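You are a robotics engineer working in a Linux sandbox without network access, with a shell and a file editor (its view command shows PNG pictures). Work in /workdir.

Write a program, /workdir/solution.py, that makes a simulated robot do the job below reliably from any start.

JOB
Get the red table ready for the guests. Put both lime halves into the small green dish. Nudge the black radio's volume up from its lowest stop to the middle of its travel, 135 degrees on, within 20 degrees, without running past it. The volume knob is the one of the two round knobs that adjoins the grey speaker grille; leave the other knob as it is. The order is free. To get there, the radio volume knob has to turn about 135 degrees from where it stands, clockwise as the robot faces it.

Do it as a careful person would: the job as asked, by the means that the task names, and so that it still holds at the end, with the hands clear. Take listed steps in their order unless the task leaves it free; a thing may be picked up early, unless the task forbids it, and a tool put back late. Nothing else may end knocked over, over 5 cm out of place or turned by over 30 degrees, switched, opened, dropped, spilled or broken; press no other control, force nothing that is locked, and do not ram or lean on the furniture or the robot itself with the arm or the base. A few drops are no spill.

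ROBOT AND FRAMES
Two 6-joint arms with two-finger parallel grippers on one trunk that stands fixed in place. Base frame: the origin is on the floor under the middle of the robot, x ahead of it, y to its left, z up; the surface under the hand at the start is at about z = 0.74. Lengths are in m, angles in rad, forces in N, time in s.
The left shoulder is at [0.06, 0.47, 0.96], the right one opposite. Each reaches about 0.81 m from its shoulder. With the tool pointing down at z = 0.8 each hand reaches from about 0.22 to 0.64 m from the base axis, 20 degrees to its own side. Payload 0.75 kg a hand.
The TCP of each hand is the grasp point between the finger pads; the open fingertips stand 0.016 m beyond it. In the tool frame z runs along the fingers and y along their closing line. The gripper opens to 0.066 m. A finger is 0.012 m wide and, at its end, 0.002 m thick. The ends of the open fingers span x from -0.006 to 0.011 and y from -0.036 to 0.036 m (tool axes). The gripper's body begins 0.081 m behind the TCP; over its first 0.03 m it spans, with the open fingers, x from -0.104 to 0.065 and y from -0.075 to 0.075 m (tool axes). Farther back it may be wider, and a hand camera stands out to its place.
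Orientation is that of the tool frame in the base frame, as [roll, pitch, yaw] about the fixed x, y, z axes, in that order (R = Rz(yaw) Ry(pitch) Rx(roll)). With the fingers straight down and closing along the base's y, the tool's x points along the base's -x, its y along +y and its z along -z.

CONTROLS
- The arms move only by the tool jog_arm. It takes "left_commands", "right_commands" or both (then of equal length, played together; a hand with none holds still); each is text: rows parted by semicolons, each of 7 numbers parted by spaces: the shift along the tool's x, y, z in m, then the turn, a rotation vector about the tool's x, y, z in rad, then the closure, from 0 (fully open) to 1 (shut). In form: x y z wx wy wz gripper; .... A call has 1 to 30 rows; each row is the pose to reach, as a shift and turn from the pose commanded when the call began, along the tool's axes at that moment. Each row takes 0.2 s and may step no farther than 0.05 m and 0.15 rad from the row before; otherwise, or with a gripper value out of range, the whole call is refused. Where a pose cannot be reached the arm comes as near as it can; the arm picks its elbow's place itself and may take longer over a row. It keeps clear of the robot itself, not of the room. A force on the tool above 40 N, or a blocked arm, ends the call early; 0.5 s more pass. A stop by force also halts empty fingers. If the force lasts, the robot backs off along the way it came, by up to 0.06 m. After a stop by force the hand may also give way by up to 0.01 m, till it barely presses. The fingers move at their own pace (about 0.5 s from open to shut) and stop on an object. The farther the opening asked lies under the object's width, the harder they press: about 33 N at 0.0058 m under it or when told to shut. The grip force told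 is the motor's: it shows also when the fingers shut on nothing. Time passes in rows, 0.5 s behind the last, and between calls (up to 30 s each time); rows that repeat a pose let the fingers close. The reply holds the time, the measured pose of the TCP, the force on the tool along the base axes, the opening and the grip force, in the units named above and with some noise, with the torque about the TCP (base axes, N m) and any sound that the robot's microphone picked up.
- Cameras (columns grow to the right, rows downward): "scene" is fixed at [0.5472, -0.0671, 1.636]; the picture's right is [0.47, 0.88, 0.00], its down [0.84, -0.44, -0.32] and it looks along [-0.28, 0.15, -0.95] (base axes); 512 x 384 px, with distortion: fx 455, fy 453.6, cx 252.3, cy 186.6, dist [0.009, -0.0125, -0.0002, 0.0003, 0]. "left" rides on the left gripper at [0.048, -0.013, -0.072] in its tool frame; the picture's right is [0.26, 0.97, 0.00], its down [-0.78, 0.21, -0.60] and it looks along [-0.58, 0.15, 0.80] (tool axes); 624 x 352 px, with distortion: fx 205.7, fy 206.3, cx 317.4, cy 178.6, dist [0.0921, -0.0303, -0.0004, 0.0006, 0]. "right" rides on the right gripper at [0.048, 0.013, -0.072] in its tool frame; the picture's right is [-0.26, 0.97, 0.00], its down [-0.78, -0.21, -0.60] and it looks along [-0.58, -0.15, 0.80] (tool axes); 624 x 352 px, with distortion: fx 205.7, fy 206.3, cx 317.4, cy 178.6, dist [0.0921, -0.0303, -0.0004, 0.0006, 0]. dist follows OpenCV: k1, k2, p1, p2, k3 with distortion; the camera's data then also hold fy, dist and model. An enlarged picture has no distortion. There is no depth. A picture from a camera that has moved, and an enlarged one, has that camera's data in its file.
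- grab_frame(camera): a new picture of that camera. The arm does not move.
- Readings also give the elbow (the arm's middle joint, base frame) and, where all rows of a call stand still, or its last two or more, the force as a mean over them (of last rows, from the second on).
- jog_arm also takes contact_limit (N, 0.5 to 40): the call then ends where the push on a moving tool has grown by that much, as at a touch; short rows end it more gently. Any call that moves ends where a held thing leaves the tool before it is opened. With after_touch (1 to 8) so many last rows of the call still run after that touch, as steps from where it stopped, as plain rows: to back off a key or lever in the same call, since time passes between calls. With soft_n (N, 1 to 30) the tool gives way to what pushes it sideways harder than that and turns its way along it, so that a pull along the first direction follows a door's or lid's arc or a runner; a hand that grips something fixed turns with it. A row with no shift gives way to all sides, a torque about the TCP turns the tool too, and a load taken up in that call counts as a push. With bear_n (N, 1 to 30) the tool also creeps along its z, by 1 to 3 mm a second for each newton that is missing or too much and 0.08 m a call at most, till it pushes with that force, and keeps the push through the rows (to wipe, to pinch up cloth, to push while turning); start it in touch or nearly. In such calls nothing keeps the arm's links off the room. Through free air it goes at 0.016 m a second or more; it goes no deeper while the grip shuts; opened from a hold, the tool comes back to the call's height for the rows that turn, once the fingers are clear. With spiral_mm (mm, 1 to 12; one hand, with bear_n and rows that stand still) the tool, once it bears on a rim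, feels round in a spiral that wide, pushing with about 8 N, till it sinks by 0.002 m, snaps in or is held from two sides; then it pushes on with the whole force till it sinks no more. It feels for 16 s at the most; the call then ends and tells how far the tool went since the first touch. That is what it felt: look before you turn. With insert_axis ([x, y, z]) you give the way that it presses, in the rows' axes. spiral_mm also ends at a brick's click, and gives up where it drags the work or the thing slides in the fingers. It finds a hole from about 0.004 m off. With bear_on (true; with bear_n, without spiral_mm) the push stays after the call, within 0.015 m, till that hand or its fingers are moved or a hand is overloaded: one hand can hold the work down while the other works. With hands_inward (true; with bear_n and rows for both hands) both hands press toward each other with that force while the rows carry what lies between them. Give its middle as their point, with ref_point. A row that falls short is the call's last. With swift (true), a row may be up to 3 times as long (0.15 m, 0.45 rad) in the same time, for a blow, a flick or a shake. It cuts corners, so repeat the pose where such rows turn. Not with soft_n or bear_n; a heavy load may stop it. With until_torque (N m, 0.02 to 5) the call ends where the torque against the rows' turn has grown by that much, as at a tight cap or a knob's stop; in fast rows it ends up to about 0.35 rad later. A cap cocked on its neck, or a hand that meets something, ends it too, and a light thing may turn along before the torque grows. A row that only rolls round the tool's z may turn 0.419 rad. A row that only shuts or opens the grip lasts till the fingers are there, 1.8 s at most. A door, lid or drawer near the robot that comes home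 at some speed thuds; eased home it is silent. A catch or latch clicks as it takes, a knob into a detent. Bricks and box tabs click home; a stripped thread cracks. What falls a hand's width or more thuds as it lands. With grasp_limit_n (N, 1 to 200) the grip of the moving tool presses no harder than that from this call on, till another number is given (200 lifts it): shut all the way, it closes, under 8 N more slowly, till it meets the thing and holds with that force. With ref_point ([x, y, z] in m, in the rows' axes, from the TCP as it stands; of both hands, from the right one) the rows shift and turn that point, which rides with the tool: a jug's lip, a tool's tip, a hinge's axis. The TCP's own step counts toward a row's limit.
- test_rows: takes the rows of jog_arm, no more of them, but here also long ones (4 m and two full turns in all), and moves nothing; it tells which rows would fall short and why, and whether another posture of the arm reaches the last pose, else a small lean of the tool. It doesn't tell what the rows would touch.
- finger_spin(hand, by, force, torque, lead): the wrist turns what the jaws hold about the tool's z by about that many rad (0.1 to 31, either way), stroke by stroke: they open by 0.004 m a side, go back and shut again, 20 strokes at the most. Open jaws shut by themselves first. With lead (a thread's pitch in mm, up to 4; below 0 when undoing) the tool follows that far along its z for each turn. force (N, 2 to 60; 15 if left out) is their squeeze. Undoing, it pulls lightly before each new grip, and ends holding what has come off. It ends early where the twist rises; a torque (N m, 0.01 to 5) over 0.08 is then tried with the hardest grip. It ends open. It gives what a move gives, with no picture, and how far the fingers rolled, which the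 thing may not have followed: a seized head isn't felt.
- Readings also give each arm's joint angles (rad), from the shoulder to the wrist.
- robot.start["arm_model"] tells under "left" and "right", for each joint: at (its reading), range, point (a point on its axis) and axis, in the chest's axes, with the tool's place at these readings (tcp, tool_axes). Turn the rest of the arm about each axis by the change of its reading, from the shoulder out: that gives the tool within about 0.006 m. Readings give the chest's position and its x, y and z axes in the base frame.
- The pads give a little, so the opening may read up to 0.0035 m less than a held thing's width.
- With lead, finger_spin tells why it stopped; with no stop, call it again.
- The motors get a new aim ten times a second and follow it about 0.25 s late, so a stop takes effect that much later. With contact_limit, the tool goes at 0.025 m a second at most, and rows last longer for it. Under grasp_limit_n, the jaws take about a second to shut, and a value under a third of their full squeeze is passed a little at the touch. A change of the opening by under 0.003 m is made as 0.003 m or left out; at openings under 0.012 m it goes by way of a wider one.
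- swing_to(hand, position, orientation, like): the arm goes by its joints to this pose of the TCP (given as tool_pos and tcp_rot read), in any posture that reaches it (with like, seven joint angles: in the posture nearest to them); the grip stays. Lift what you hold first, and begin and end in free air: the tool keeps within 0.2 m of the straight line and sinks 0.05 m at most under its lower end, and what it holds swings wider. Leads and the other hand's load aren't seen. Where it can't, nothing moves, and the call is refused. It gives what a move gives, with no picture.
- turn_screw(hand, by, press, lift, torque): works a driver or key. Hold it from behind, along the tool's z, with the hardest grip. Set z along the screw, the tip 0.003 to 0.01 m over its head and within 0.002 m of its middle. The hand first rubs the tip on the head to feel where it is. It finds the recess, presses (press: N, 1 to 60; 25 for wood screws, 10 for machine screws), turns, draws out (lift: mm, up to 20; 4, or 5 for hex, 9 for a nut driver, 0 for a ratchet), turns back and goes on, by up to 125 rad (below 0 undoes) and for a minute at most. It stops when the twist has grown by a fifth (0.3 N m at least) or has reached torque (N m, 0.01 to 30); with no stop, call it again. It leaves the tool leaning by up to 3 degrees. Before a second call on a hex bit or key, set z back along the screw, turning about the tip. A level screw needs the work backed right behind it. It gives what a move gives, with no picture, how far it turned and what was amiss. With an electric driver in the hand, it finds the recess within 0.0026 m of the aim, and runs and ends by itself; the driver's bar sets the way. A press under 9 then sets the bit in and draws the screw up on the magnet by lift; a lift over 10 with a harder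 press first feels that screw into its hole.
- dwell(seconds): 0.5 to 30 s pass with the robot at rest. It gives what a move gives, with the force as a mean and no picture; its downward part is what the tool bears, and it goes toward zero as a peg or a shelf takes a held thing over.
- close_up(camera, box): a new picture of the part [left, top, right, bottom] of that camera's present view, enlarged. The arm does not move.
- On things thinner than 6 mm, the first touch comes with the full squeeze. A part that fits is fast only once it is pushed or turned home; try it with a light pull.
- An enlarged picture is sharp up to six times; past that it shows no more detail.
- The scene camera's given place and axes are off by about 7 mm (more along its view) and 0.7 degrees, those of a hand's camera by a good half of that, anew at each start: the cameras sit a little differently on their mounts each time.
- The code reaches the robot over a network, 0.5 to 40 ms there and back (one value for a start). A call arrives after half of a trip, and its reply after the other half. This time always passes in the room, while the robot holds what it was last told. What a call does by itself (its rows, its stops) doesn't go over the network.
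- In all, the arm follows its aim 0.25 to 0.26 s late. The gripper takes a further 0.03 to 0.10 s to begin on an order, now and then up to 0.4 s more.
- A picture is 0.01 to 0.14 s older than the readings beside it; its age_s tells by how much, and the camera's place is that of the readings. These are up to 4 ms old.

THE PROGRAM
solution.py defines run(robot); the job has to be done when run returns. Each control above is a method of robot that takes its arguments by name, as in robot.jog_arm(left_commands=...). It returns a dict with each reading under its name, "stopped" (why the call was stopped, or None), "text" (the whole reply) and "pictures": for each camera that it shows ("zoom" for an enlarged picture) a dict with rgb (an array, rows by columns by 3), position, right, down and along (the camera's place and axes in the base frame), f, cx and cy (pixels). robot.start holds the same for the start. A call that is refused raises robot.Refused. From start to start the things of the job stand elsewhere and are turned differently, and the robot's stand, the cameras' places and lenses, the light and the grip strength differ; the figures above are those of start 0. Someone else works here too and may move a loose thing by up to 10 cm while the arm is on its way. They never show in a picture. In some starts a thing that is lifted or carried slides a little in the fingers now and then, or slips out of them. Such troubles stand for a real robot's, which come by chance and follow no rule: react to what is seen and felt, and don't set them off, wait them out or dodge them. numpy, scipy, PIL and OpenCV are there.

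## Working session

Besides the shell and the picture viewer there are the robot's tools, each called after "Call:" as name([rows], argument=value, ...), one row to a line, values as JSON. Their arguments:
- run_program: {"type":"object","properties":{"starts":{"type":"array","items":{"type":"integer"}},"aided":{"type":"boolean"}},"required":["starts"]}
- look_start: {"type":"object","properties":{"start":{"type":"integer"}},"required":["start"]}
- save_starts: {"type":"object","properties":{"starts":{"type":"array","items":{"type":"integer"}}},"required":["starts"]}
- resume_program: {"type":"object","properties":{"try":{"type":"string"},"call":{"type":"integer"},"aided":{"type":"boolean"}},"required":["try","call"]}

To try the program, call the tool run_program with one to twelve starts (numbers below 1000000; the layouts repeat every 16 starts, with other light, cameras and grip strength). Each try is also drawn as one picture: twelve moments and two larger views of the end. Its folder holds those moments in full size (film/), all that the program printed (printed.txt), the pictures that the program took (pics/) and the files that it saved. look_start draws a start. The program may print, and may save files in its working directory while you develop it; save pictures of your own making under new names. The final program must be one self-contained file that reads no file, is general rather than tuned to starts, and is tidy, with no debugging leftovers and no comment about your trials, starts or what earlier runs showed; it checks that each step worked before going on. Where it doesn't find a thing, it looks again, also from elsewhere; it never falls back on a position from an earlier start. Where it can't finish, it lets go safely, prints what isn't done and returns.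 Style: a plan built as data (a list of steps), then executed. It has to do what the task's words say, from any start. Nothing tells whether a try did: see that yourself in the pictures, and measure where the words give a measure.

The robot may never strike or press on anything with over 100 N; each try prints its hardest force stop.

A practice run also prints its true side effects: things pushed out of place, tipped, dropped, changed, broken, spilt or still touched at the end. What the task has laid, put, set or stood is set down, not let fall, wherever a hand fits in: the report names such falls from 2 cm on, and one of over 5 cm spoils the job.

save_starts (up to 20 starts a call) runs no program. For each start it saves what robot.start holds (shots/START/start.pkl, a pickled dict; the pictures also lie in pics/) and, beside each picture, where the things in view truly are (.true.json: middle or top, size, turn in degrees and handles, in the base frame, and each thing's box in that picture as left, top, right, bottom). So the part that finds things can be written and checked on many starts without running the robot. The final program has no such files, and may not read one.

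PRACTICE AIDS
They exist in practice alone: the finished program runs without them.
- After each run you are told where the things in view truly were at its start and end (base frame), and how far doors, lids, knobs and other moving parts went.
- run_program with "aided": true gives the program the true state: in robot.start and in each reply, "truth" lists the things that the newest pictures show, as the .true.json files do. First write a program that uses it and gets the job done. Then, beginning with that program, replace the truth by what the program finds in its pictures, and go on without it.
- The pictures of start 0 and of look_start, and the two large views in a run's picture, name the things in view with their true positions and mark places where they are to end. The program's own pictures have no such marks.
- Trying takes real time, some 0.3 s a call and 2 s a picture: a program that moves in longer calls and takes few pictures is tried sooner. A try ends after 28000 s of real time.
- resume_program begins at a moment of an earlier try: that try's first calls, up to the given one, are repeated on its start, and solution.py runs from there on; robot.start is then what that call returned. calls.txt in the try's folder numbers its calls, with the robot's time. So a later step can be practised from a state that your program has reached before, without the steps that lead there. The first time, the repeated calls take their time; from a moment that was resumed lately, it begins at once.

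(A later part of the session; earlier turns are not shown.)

Call:
run_program(starts=[112,113,114,115,116,117,118,119])

```text
start 112: the program ran to its end; ended at 507 s after 250 calls; force stops 0; side effects: none; picture: runs/016_start112/film.png
truly, at the start (base frame, m): lime half middle [0.403, -0.054, 0.75], turned -124.0 degrees; lime dish middle [0.537, 0.128, 0.76], turned -73.0 degrees; lime half middle [0.346, 0.11, 0.75], turned 77.0 degrees; radio volume knob middle [0.511, -0.152, 0.796], turned to 0.0 degrees (shut 0.0, open 270.0); radio middle [0.562, -0.1, 0.836], turned -90.0 degrees; domino 0-4 middle [0.3, -0.286, 0.744], turned 92.0 degrees; radio tuning knob middle [0.511, -0.199, 0.796], turned to 0.0 degrees (shut 0.0, open 270.0); domino 3-3 middle [0.36, -0.286, 0.744], turned 87.0 degrees; domino 4-6 middle [0.3, -0.32, 0.744], turned 94.0 degrees; domino 1-6 middle [0.36, -0.32, 0.744], turned 89.0 degrees; domino 1-3 middle [0.42, -0.286, 0.744], turned 91.0 degrees; domino 0-0 middle [0.3, -0.354, 0.744], turned 87.0 degrees; domino 1-2 middle [0.42, -0.32, 0.744], turned 93.0 degrees; domino 4-5 middle [0.36, -0.354, 0.744], turned 91.0 degrees; domino 6-6 middle [0.48, -0.286, 0.744], turned 86.0 degrees; domino 2-4 middle [0.3, -0.388, 0.744], turned 89.0 degrees
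truly, at the end (base frame, m): lime half middle [0.528, 0.144, 0.764], turned 171.0 degrees; lime dish middle [0.534, 0.129, 0.76], turned -74.0 degrees; lime half middle [0.54, 0.124, 0.754], turned 88.0 degrees; radio volume knob middle [0.511, -0.148, 0.796], turned to 128.7 degrees (shut 0.0, open 270.0); domino 2-6 middle [0.3, -0.422, 0.744], turned 91.0 degrees; domino 2-4 middle [0.3, -0.388, 0.744], turned 89.0 degrees; domino 3-5 middle [0.3, -0.456, 0.744], turned 93.0 degrees; domino 0-0 middle [0.3, -0.354, 0.744], turned 87.0 degrees; domino 0-3 middle [0.3, -0.49, 0.744], turned 86.0 degrees; domino 2-5 middle [0.36, -0.422, 0.744], turned 86.0 degrees; domino 3-4 middle [0.36, -0.388, 0.744], turned 93.0 degrees; domino 4-6 middle [0.3, -0.32, 0.744], turned 94.0 degrees; domino 2-3 middle [0.36, -0.456, 0.744], turned 88.0 degrees; domino 4-5 middle [0.36, -0.354, 0.744], turned 91.0 degrees; domino 1-1 middle [0.36, -0.49, 0.744], turned 90.0 degrees; domino 0-4 middle [0.3, -0.286, 0.744], turned 92.0 degrees
truly, parts that move: radio volume knob turns from 0 (shut) to 270 (open) degrees: 0 at the start, 0 to 128.7 on the way, 128.7 at the end; radio tuning knob turns from 0 (shut) to 270 (open) degrees: 0 at the start, 0 to 0 on the way, 0 at the end
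done: hands out of the way
done: left camera aligned with its fingers
done: right camera aligned with its fingers
done: radio found
both lime halves in the dish: the half is no longer where it was seen
both lime halves in the dish: the left arm stopped: stopped in row 7 (left hand): the held thing left the tool; the commanded pose is now the measured one
both lime halves in the dish: the left arm stopped: stopped in row 10 (left hand): the held thing left the tool; the commanded pose is now the measured one
both lime halves in the dish: the left arm stopped: stopped in row 4 (left hand): the held thing left the tool; the commanded pose is now the measured one
done: both lime halves in the dish
done: volume knob at the middle of its travel
done: both lime halves still in the dish
done: hands clear

start 113: the program ran to its end; ended at 208 s after 154 calls; force stops 0; side effects: none; picture: runs/016_start113/film.png
truly, at the start (base frame, m): lime half middle [0.3, -0.122, 0.75], turned -173.0 degrees; lime dish middle [0.472, 0.157, 0.76], turned -180.0 degrees; lime half middle [0.334, 0.15, 0.75], turned 117.0 degrees; radio volume knob middle [0.511, -0.202, 0.796], turned to 0.0 degrees (shut 0.0, open 270.0); radio tuning knob middle [0.511, -0.249, 0.796], turned to 0.0 degrees (shut 0.0, open 270.0); radio middle [0.562, -0.15, 0.836], turned -90.0 degrees; domino 0-4 middle [0.3, -0.336, 0.744], turned 92.0 degrees; domino 3-3 middle [0.36, -0.336, 0.744], turned 87.0 degrees; domino 1-3 middle [0.42, -0.336, 0.744], turned 91.0 degrees; domino 4-6 middle [0.3, -0.37, 0.744], turned 94.0 degrees; domino 1-6 middle [0.36, -0.37, 0.744], turned 89.0 degrees; domino 1-2 middle [0.42, -0.37, 0.744], turned 93.0 degrees; domino 6-6 middle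 [0.48, -0.336, 0.744], turned 86.0 degrees; domino 0-0 middle [0.3, -0.404, 0.744], turned 87.0 degrees; domino 4-5 middle [0.36, -0.404, 0.744], turned 91.0 degrees; domino 0-6 middle [0.42, -0.404, 0.744], turned 86.0 degrees
truly, at the end (base frame, m): lime half middle [0.456, 0.159, 0.764], turned -117.0 degrees; lime dish middle [0.472, 0.159, 0.76], turned -179.0 degrees; lime half middle [0.48, 0.158, 0.754], turned 130.0 degrees; radio volume knob middle [0.513, -0.202, 0.796], turned to 125.7 degrees (shut 0.0, open 270.0); domino 2-4 middle [0.3, -0.438, 0.744], turned 89.0 degrees; domino 0-0 middle [0.3, -0.404, 0.744], turned 87.0 degrees; domino 2-6 middle [0.3, -0.472, 0.744], turned 91.0 degrees; domino 4-6 middle [0.3, -0.37, 0.744], turned 94.0 degrees; domino 3-5 middle [0.3, -0.506, 0.744], turned 93.0 degrees; domino 3-4 middle [0.36, -0.438, 0.744], turned 93.0 degrees; domino 4-5 middle [0.36, -0.404, 0.744], turned 91.0 degrees; domino 0-4 middle [0.3, -0.336, 0.744], turned 92.0 degrees; domino 2-5 middle [0.36, -0.472, 0.744], turned 86.0 degrees; domino 1-6 middle [0.36, -0.37, 0.744], turned 89.0 degrees; domino 0-3 middle [0.3, -0.54, 0.744], turned 86.0 degrees; domino 2-3 middle [0.36, -0.506, 0.744], turned 88.0 degrees
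truly, parts that move: radio volume knob turns from 0 (shut) to 270 (open) degrees: 0 at the start, 0 to 125.7 on the way, 125.7 at the end; radio tuning knob turns from 0 (shut) to 270 (open) degrees: 0 at the start, 0 to 0 on the way, 0 at the end
done: hands out of the way
done: left camera aligned with its fingers
done: right camera aligned with its fingers
done: radio found
both lime halves in the dish: the half is no longer where it was seen
done: both lime halves in the dish
done: volume knob at the middle of its travel
done: both lime halves still in the dish
done: hands clear

start 114: the program ran to its end; ended at 191 s after 147 calls; force stops 0; side effects: none; picture: runs/016_start114/film.png
truly, at the start (base frame, m): lime half middle [0.476, 0.018, 0.75], turned 14.0 degrees; lime dish middle [0.534, 0.205, 0.76], turned -79.0 degrees; lime half middle [0.329, -0.025, 0.75], turned -161.0 degrees; radio volume knob middle [0.561, -0.152, 0.796], turned to 0.0 degrees (shut 0.0, open 270.0); domino 0-4 middle [0.35, -0.286, 0.744], turned 92.0 degrees; domino 3-3 middle [0.41, -0.286, 0.744], turned 87.0 degrees; domino 4-6 middle [0.35, -0.32, 0.744], turned 94.0 degrees; radio tuning knob middle [0.561, -0.199, 0.796], turned to 0.0 degrees (shut 0.0, open 270.0); radio middle [0.612, -0.1, 0.836], turned -90.0 degrees; domino 1-6 middle [0.41, -0.32, 0.744], turned 89.0 degrees; domino 0-0 middle [0.35, -0.354, 0.744], turned 87.0 degrees; domino 1-3 middle [0.47, -0.286, 0.744], turned 91.0 degrees; domino 4-5 middle [0.41, -0.354, 0.744], turned 91.0 degrees; domino 1-2 middle [0.47, -0.32, 0.744], turned 93.0 degrees; domino 2-4 middle [0.35, -0.388, 0.744], turned 89.0 degrees
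truly, at the end (base frame, m): lime half middle [0.508, 0.211, 0.767], turned 13.0 degrees; lime dish middle [0.531, 0.207, 0.76], turned -81.0 degrees; lime half middle [0.535, 0.206, 0.754], turned -142.0 degrees; radio volume knob middle [0.561, -0.152, 0.796], turned to 128.2 degrees (shut 0.0, open 270.0); domino 2-6 middle [0.35, -0.422, 0.744], turned 91.0 degrees; domino 3-5 middle [0.35, -0.456, 0.744], turned 93.0 degrees; domino 2-4 middle [0.35, -0.388, 0.744], turned 89.0 degrees; domino 0-3 middle [0.35, -0.49, 0.744], turned 86.0 degrees; domino 0-0 middle [0.35, -0.354, 0.744], turned 87.0 degrees; domino 4-6 middle [0.35, -0.32, 0.744], turned 94.0 degrees; domino 2-5 middle [0.41, -0.422, 0.744], turned 86.0 degrees; domino 2-3 middle [0.41, -0.456, 0.744], turned 88.0 degrees; domino 3-4 middle [0.41, -0.388, 0.744], turned 93.0 degrees; domino 1-1 middle [0.41, -0.49, 0.744], turned 90.0 degrees; domino 4-5 middle [0.41, -0.354, 0.744], turned 91.0 degrees; domino 0-4 middle [0.35, -0.286, 0.744], turned 92.0 degrees
truly, parts that move: radio volume knob turns from 0 (shut) to 270 (open) degrees: 0 at the start, 0 to 128.2 on the way, 128.2 at the end; radio tuning knob turns from 0 (shut) to 270 (open) degrees: 0 at the start, 0 to 0 on the way, 0 at the end
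done: hands out of the way
done: left camera aligned with its fingers
done: right camera aligned with its fingers
done: radio found
done: both lime halves in the dish
done: volume knob at the middle of its travel
done: both lime halves still in the dish
done: hands clear

start 115: the program ran to its end; ended at 219 s after 140 calls; force stops 0; side effects: none; picture: runs/016_start115/film.png
truly, at the start (base frame, m): lime half middle [0.33, -0.038, 0.75], turned 82.0 degrees; lime dish middle [0.493, 0.094, 0.76], turned 30.0 degrees; lime half middle [0.266, 0.098, 0.75], turned 47.0 degrees; radio volume knob middle [0.511, -0.202, 0.796], turned to 0.0 degrees (shut 0.0, open 270.0); radio tuning knob middle [0.511, -0.249, 0.796], turned to 0.0 degrees (shut 0.0, open 270.0); radio middle [0.562, -0.15, 0.836], turned -90.0 degrees; domino 0-4 middle [0.3, -0.336, 0.744], turned 92.0 degrees; domino 3-3 middle [0.36, -0.336, 0.744], turned 87.0 degrees; domino 1-3 middle [0.42, -0.336, 0.744], turned 91.0 degrees; domino 4-6 middle [0.3, -0.37, 0.744], turned 94.0 degrees; domino 1-6 middle [0.36, -0.37, 0.744], turned 89.0 degrees; domino 1-2 middle [0.42, -0.37, 0.744], turned 93.0 degrees; domino 6-6 middle [0.48, -0.336, 0.744], turned 86.0 degrees; domino 0-0 middle [0.3, -0.404, 0.744], turned 87.0 degrees; domino 4-5 middle [0.36, -0.404, 0.744], turned 91.0 degrees; domino 0-6 middle [0.42, -0.404, 0.744], turned 86.0 degrees
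truly, at the end (base frame, m): lime half middle [0.48, 0.106, 0.764], turned -156.0 degrees; lime dish middle [0.492, 0.096, 0.76], turned 32.0 degrees; lime half middle [0.495, 0.088, 0.754], turned 151.0 degrees; radio volume knob middle [0.512, -0.203, 0.796], turned to 127.5 degrees (shut 0.0, open 270.0); domino 2-4 middle [0.3, -0.438, 0.744], turned 89.0 degrees; domino 0-0 middle [0.3, -0.404, 0.744], turned 87.0 degrees; domino 2-6 middle [0.3, -0.472, 0.744], turned 91.0 degrees; domino 4-6 middle [0.3, -0.37, 0.744], turned 94.0 degrees; domino 3-5 middle [0.3, -0.506, 0.744], turned 93.0 degrees; domino 3-4 middle [0.36, -0.438, 0.744], turned 93.0 degrees; domino 4-5 middle [0.36, -0.404, 0.744], turned 91.0 degrees; domino 0-4 middle [0.3, -0.336, 0.744], turned 92.0 degrees; domino 2-5 middle [0.36, -0.472, 0.744], turned 86.0 degrees; domino 1-6 middle [0.36, -0.37, 0.744], turned 89.0 degrees; domino 0-3 middle [0.3, -0.54, 0.744], turned 86.0 degrees; domino 2-3 middle [0.36, -0.506, 0.744], turned 88.0 degrees
truly, parts that move: radio volume knob turns from 0 (shut) to 270 (open) degrees: 0 at the start, 0 to 127.5 on the way, 127.5 at the end; radio tuning knob turns from 0 (shut) to 270 (open) degrees: 0 at the start, 0 to 0 on the way, 0 at the end
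done: hands out of the way
done: left camera aligned with its fingers
done: right camera aligned with its fingers
done: radio found
both lime halves in the dish: the half is no longer where it was seen
done: both lime halves in the dish
done: volume knob at the middle of its travel
done: both lime halves still in the dish
done: hands clear

start 116: the program ran to its end; ended at 251 s after 164 calls; force stops 0; side effects: none; picture: runs/016_start116/film.png
truly, at the start (base frame, m): lime half middle [0.392, -0.021, 0.75], turned 61.0 degrees; lime dish middle [0.383, 0.236, 0.76], turned 176.0 degrees; lime half middle [0.266, 0.179, 0.75], turned 28.0 degrees; radio volume knob middle [0.461, -0.102, 0.796], turned to 0.0 degrees (shut 0.0, open 270.0); radio middle [0.512, -0.05, 0.836], turned -90.0 degrees; radio tuning knob middle [0.461, -0.149, 0.796], turned to 0.0 degrees (shut 0.0, open 270.0); domino 1-3 middle [0.37, -0.236, 0.744], turned 91.0 degrees; domino 3-3 middle [0.31, -0.236, 0.744], turned 87.0 degrees; domino 6-6 middle [0.43, -0.236, 0.744], turned 86.0 degrees; domino 0-4 middle [0.25, -0.236, 0.744], turned 92.0 degrees; domino 1-2 middle [0.37, -0.27, 0.744], turned 93.0 degrees; domino 1-6 middle [0.31, -0.27, 0.744], turned 89.0 degrees; domino 0-1 middle [0.43, -0.27, 0.744], turned 88.0 degrees; domino 4-6 middle [0.25, -0.27, 0.744], turned 94.0 degrees; domino 0-6 middle [0.37, -0.304, 0.744], turned 86.0 degrees; domino 4-5 middle [0.31, -0.304, 0.744], turned 91.0 degrees
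truly, at the end (base frame, m): lime half middle [0.396, 0.234, 0.764], turned -138.0 degrees; lime dish middle [0.38, 0.238, 0.76], turned 173.0 degrees; lime half middle [0.373, 0.24, 0.754], turned 26.0 degrees; radio volume knob middle [0.46, -0.098, 0.796], turned to 133.5 degrees (shut 0.0, open 270.0); domino 3-5 middle [0.25, -0.406, 0.744], turned 93.0 degrees; domino 0-3 middle [0.25, -0.44, 0.744], turned 86.0 degrees; domino 2-3 middle [0.31, -0.406, 0.744], turned 88.0 degrees; domino 1-1 middle [0.31, -0.44, 0.744], turned 90.0 degrees; domino 2-6 middle [0.25, -0.372, 0.744], turned 91.0 degrees; domino 2-5 middle [0.31, -0.372, 0.744], turned 86.0 degrees; domino 2-4 middle [0.25, -0.338, 0.744], turned 89.0 degrees; domino 3-4 middle [0.31, -0.338, 0.744], turned 93.0 degrees; domino 2-2 middle [0.37, -0.406, 0.744], turned 92.0 degrees; domino 1-4 middle [0.37, -0.44, 0.744], turned 94.0 degrees; domino 4-4 middle [0.37, -0.372, 0.744], turned 90.0 degrees; domino 0-0 middle [0.25, -0.304, 0.744], turned 87.0 degrees
truly, parts that move: radio volume knob turns from 0 (shut) to 270 (open) degrees: 0 at the start, 0 to 133.6 on the way, 133.5 at the end; radio tuning knob turns from 0 (shut) to 270 (open) degrees: 0 at the start, 0 to 0 on the way, 0 at the end
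done: hands out of the way
done: left camera aligned with its fingers
done: right camera aligned with its fingers
done: radio found
done: both lime halves in the dish
done: volume knob at the middle of its travel
done: both lime halves still in the dish
done: hands clear

start 117: the program ran to its end; ended at 240 s after 171 calls; force stops 0; side effects: none; picture: runs/016_start117/film.png
truly, at the start (base frame, m): lime half middle [0.366, -0.074, 0.75], turned 49.0 degrees; lime dish middle [0.391, 0.207, 0.76], turned 119.0 degrees; lime half middle [0.264, 0.212, 0.75], turned 105.0 degrees; radio volume knob middle [0.461, -0.152, 0.796], turned to 0.0 degrees (shut 0.0, open 270.0); radio middle [0.512, -0.1, 0.836], turned -90.0 degrees; radio tuning knob middle [0.461, -0.199, 0.796], turned to 0.0 degrees (shut 0.0, open 270.0); domino 3-3 middle [0.31, -0.286, 0.744], turned 87.0 degrees; domino 1-3 middle [0.37, -0.286, 0.744], turned 91.0 degrees; domino 0-4 middle [0.25, -0.286, 0.744], turned 92.0 degrees; domino 6-6 middle [0.43, -0.286, 0.744], turned 86.0 degrees; domino 1-6 middle [0.31, -0.32, 0.744], turned 89.0 degrees; domino 1-2 middle [0.37, -0.32, 0.744], turned 93.0 degrees; domino 4-6 middle [0.25, -0.32, 0.744], turned 94.0 degrees; domino 0-1 middle [0.43, -0.32, 0.744], turned 88.0 degrees; domino 4-5 middle [0.31, -0.354, 0.744], turned 91.0 degrees; domino 0-6 middle [0.37, -0.354, 0.744], turned 86.0 degrees
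truly, at the end (base frame, m): lime half middle [0.41, 0.196, 0.764], turned 68.0 degrees; lime dish middle [0.384, 0.208, 0.76], turned 113.0 degrees; lime half middle [0.376, 0.211, 0.754], turned 90.0 degrees; radio volume knob middle [0.461, -0.15, 0.796], turned to 129.4 degrees (shut 0.0, open 270.0); domino 2-6 middle [0.25, -0.422, 0.744], turned 91.0 degrees; domino 2-4 middle [0.25, -0.388, 0.744], turned 89.0 degrees; domino 2-5 middle [0.31, -0.422, 0.744], turned 86.0 degrees; domino 3-5 middle [0.25, -0.456, 0.744], turned 93.0 degrees; domino 3-4 middle [0.31, -0.388, 0.744], turned 93.0 degrees; domino 2-3 middle [0.31, -0.456, 0.744], turned 88.0 degrees; domino 0-0 middle [0.25, -0.354, 0.744], turned 87.0 degrees; domino 0-3 middle [0.25, -0.49, 0.744], turned 86.0 degrees; domino 4-5 middle [0.31, -0.354, 0.744], turned 91.0 degrees; domino 1-1 middle [0.31, -0.49, 0.744], turned 90.0 degrees; domino 4-6 middle [0.25, -0.32, 0.744], turned 94.0 degrees; domino 4-4 middle [0.37, -0.422, 0.744], turned 90.0 degrees
truly, parts that move: radio volume knob turns from 0 (shut) to 270 (open) degrees: 0 at the start, 0 to 129.4 on the way, 129.4 at the end; radio tuning knob turns from 0 (shut) to 270 (open) degrees: 0 at the start, 0 to 0 on the way, 0 at the end
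done: hands out of the way
done: left camera aligned with its fingers
done: right camera aligned with its fingers
done: radio found
both lime halves in the dish: the left arm stopped: stopped in row 4 (left hand): the held thing left the tool; the commanded pose is now the measured one
both lime halves in the dish: the left arm stopped: stopped in row 4 (left hand): the held thing left the tool; the commanded pose is now the measured one
done: both lime halves in the dish
done: volume knob at the middle of its travel
done: both lime halves still in the dish
done: hands clear

start 118: the program ran to its end; ended at 200 s after 150 calls; force stops 0; side effects: none; picture: runs/016_start118/film.png
truly, at the start (base frame, m): lime half middle [0.269, -0.043, 0.75], turned 25.0 degrees; lime dish middle [0.506, 0.22, 0.76], turned 77.0 degrees; lime half middle [0.32, 0.162, 0.75], turned 73.0 degrees; radio volume knob middle [0.511, -0.152, 0.796], turned to 0.0 degrees (shut 0.0, open 270.0); radio middle [0.562, -0.1, 0.836], turned -90.0 degrees; radio tuning knob middle [0.511, -0.199, 0.796], turned to 0.0 degrees (shut 0.0, open 270.0); domino 3-3 middle [0.36, -0.286, 0.744], turned 87.0 degrees; domino 0-4 middle [0.3, -0.286, 0.744], turned 92.0 degrees; domino 1-3 middle [0.42, -0.286, 0.744], turned 91.0 degrees; domino 1-6 middle [0.36, -0.32, 0.744], turned 89.0 degrees; domino 4-6 middle [0.3, -0.32, 0.744], turned 94.0 degrees; domino 6-6 middle [0.48, -0.286, 0.744], turned 86.0 degrees; domino 1-2 middle [0.42, -0.32, 0.744], turned 93.0 degrees; domino 4-5 middle [0.36, -0.354, 0.744], turned 91.0 degrees; domino 0-0 middle [0.3, -0.354, 0.744], turned 87.0 degrees; domino 0-1 middle [0.48, -0.32, 0.744], turned 88.0 degrees
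truly, at the end (base frame, m): lime half middle [0.488, 0.219, 0.764], turned 11.0 degrees; lime dish middle [0.506, 0.22, 0.76], turned 77.0 degrees; lime half middle [0.511, 0.22, 0.754], turned 81.0 degrees; radio volume knob middle [0.512, -0.148, 0.796], turned to 128.0 degrees (shut 0.0, open 270.0); domino 2-6 middle [0.3, -0.422, 0.744], turned 91.0 degrees; domino 2-4 middle [0.3, -0.388, 0.744], turned 89.0 degrees; domino 3-5 middle [0.3, -0.456, 0.744], turned 93.0 degrees; domino 0-0 middle [0.3, -0.354, 0.744], turned 87.0 degrees; domino 0-3 middle [0.3, -0.49, 0.744], turned 86.0 degrees; domino 2-5 middle [0.36, -0.422, 0.744], turned 86.0 degrees; domino 3-4 middle [0.36, -0.388, 0.744], turned 93.0 degrees; domino 2-3 middle [0.36, -0.456, 0.744], turned 88.0 degrees; domino 4-6 middle [0.3, -0.32, 0.744], turned 94.0 degrees; domino 4-5 middle [0.36, -0.354, 0.744], turned 91.0 degrees; domino 1-1 middle [0.36, -0.49, 0.744], turned 90.0 degrees; domino 1-6 middle [0.36, -0.32, 0.744], turned 89.0 degrees
truly, parts that move: radio volume knob turns from 0 (shut) to 270 (open) degrees: 0 at the start, 0 to 128 on the way, 128 at the end; radio tuning knob turns from 0 (shut) to 270 (open) degrees: 0 at the start, 0 to 0 on the way, 0 at the end
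done: hands out of the way
done: left camera aligned with its fingers
done: right camera aligned with its fingers
done: radio found
done: both lime halves in the dish
done: volume knob at the middle of its travel
done: both lime halves still in the dish
done: hands clear

start 119: the program ran to its end; ended at 173 s after 124 calls; force stops 0; side effects: none; picture: runs/016_start119/film.png
truly, at the start (base frame, m): lime half middle [0.38, -0.09, 0.75], turned -144.0 degrees; lime dish middle [0.373, 0.159, 0.76], turned -157.0 degrees; lime half middle [0.267, 0.107, 0.75], turned 111.0 degrees; radio volume knob middle [0.461, -0.202, 0.796], turned to 0.0 degrees (shut 0.0, open 270.0); radio middle [0.512, -0.15, 0.836], turned -90.0 degrees; radio tuning knob middle [0.461, -0.249, 0.796], turned to 0.0 degrees (shut 0.0, open 270.0); domino 1-3 middle [0.37, -0.336, 0.744], turned 91.0 degrees; domino 6-6 middle [0.43, -0.336, 0.744], turned 86.0 degrees; domino 3-3 middle [0.31, -0.336, 0.744], turned 87.0 degrees; domino 1-2 middle [0.37, -0.37, 0.744], turned 93.0 degrees; domino 0-4 middle [0.25, -0.336, 0.744], turned 92.0 degrees; domino 0-1 middle [0.43, -0.37, 0.744], turned 88.0 degrees; domino 1-6 middle [0.31, -0.37, 0.744], turned 89.0 degrees; domino 0-6 middle [0.37, -0.404, 0.744], turned 86.0 degrees; domino 4-6 middle [0.25, -0.37, 0.744], turned 94.0 degrees; domino 0-2 middle [0.43, -0.404, 0.744], turned 90.0 degrees
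truly, at the end (base frame, m): lime half middle [0.386, 0.156, 0.764], turned -118.0 degrees; lime dish middle [0.372, 0.164, 0.76], turned -156.0 degrees; lime half middle [0.366, 0.168, 0.754], turned 91.0 degrees; radio volume knob middle [0.461, -0.201, 0.796], turned to 127.9 degrees (shut 0.0, open 270.0); domino 0-0 middle [0.25, -0.404, 0.744], turned 87.0 degrees; domino 2-4 middle [0.25, -0.438, 0.744], turned 89.0 degrees; domino 4-5 middle [0.31, -0.404, 0.744], turned 91.0 degrees; domino 4-6 middle [0.25, -0.37, 0.744], turned 94.0 degrees; domino 3-4 middle [0.31, -0.438, 0.744], turned 93.0 degrees; domino 2-6 middle [0.25, -0.472, 0.744], turned 91.0 degrees; domino 1-6 middle [0.31, -0.37, 0.744], turned 89.0 degrees; domino 2-5 middle [0.31, -0.472, 0.744], turned 86.0 degrees; domino 0-4 middle [0.25, -0.336, 0.744], turned 92.0 degrees; domino 3-3 middle [0.31, -0.336, 0.744], turned 87.0 degrees; domino 3-5 middle [0.25, -0.506, 0.744], turned 93.0 degrees; domino 2-3 middle [0.31, -0.506, 0.744], turned 88.0 degrees
truly, parts that move: radio volume knob turns from 0 (shut) to 270 (open) degrees: 0 at the start, 0 to 127.9 on the way, 127.9 at the end; radio tuning knob turns from 0 (shut) to 270 (open) degrees: 0 at the start, 0 to 0 on the way, 0 at the end
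done: hands out of the way
done: left camera aligned with its fingers
done: right camera aligned with its fingers
done: radio found
done: both lime halves in the dish
done: volume knob at the middle of its travel
done: both lime halves still in the dish
done: hands clear
```

```bash
cd /workdir; md5sum solution.py runs/016_start112/solution.py; ls runs | tail -10
```

```text
7e16ead0ed98bcd73dafa1ce8a2e7377  solution.py
7e16ead0ed98bcd73dafa1ce8a2e7377  runs/016_start112/solution.py
015_start82
015_start87
016_start112
016_start113
016_start114
016_start115
016_start116
016_start117
016_start118
016_start119
```

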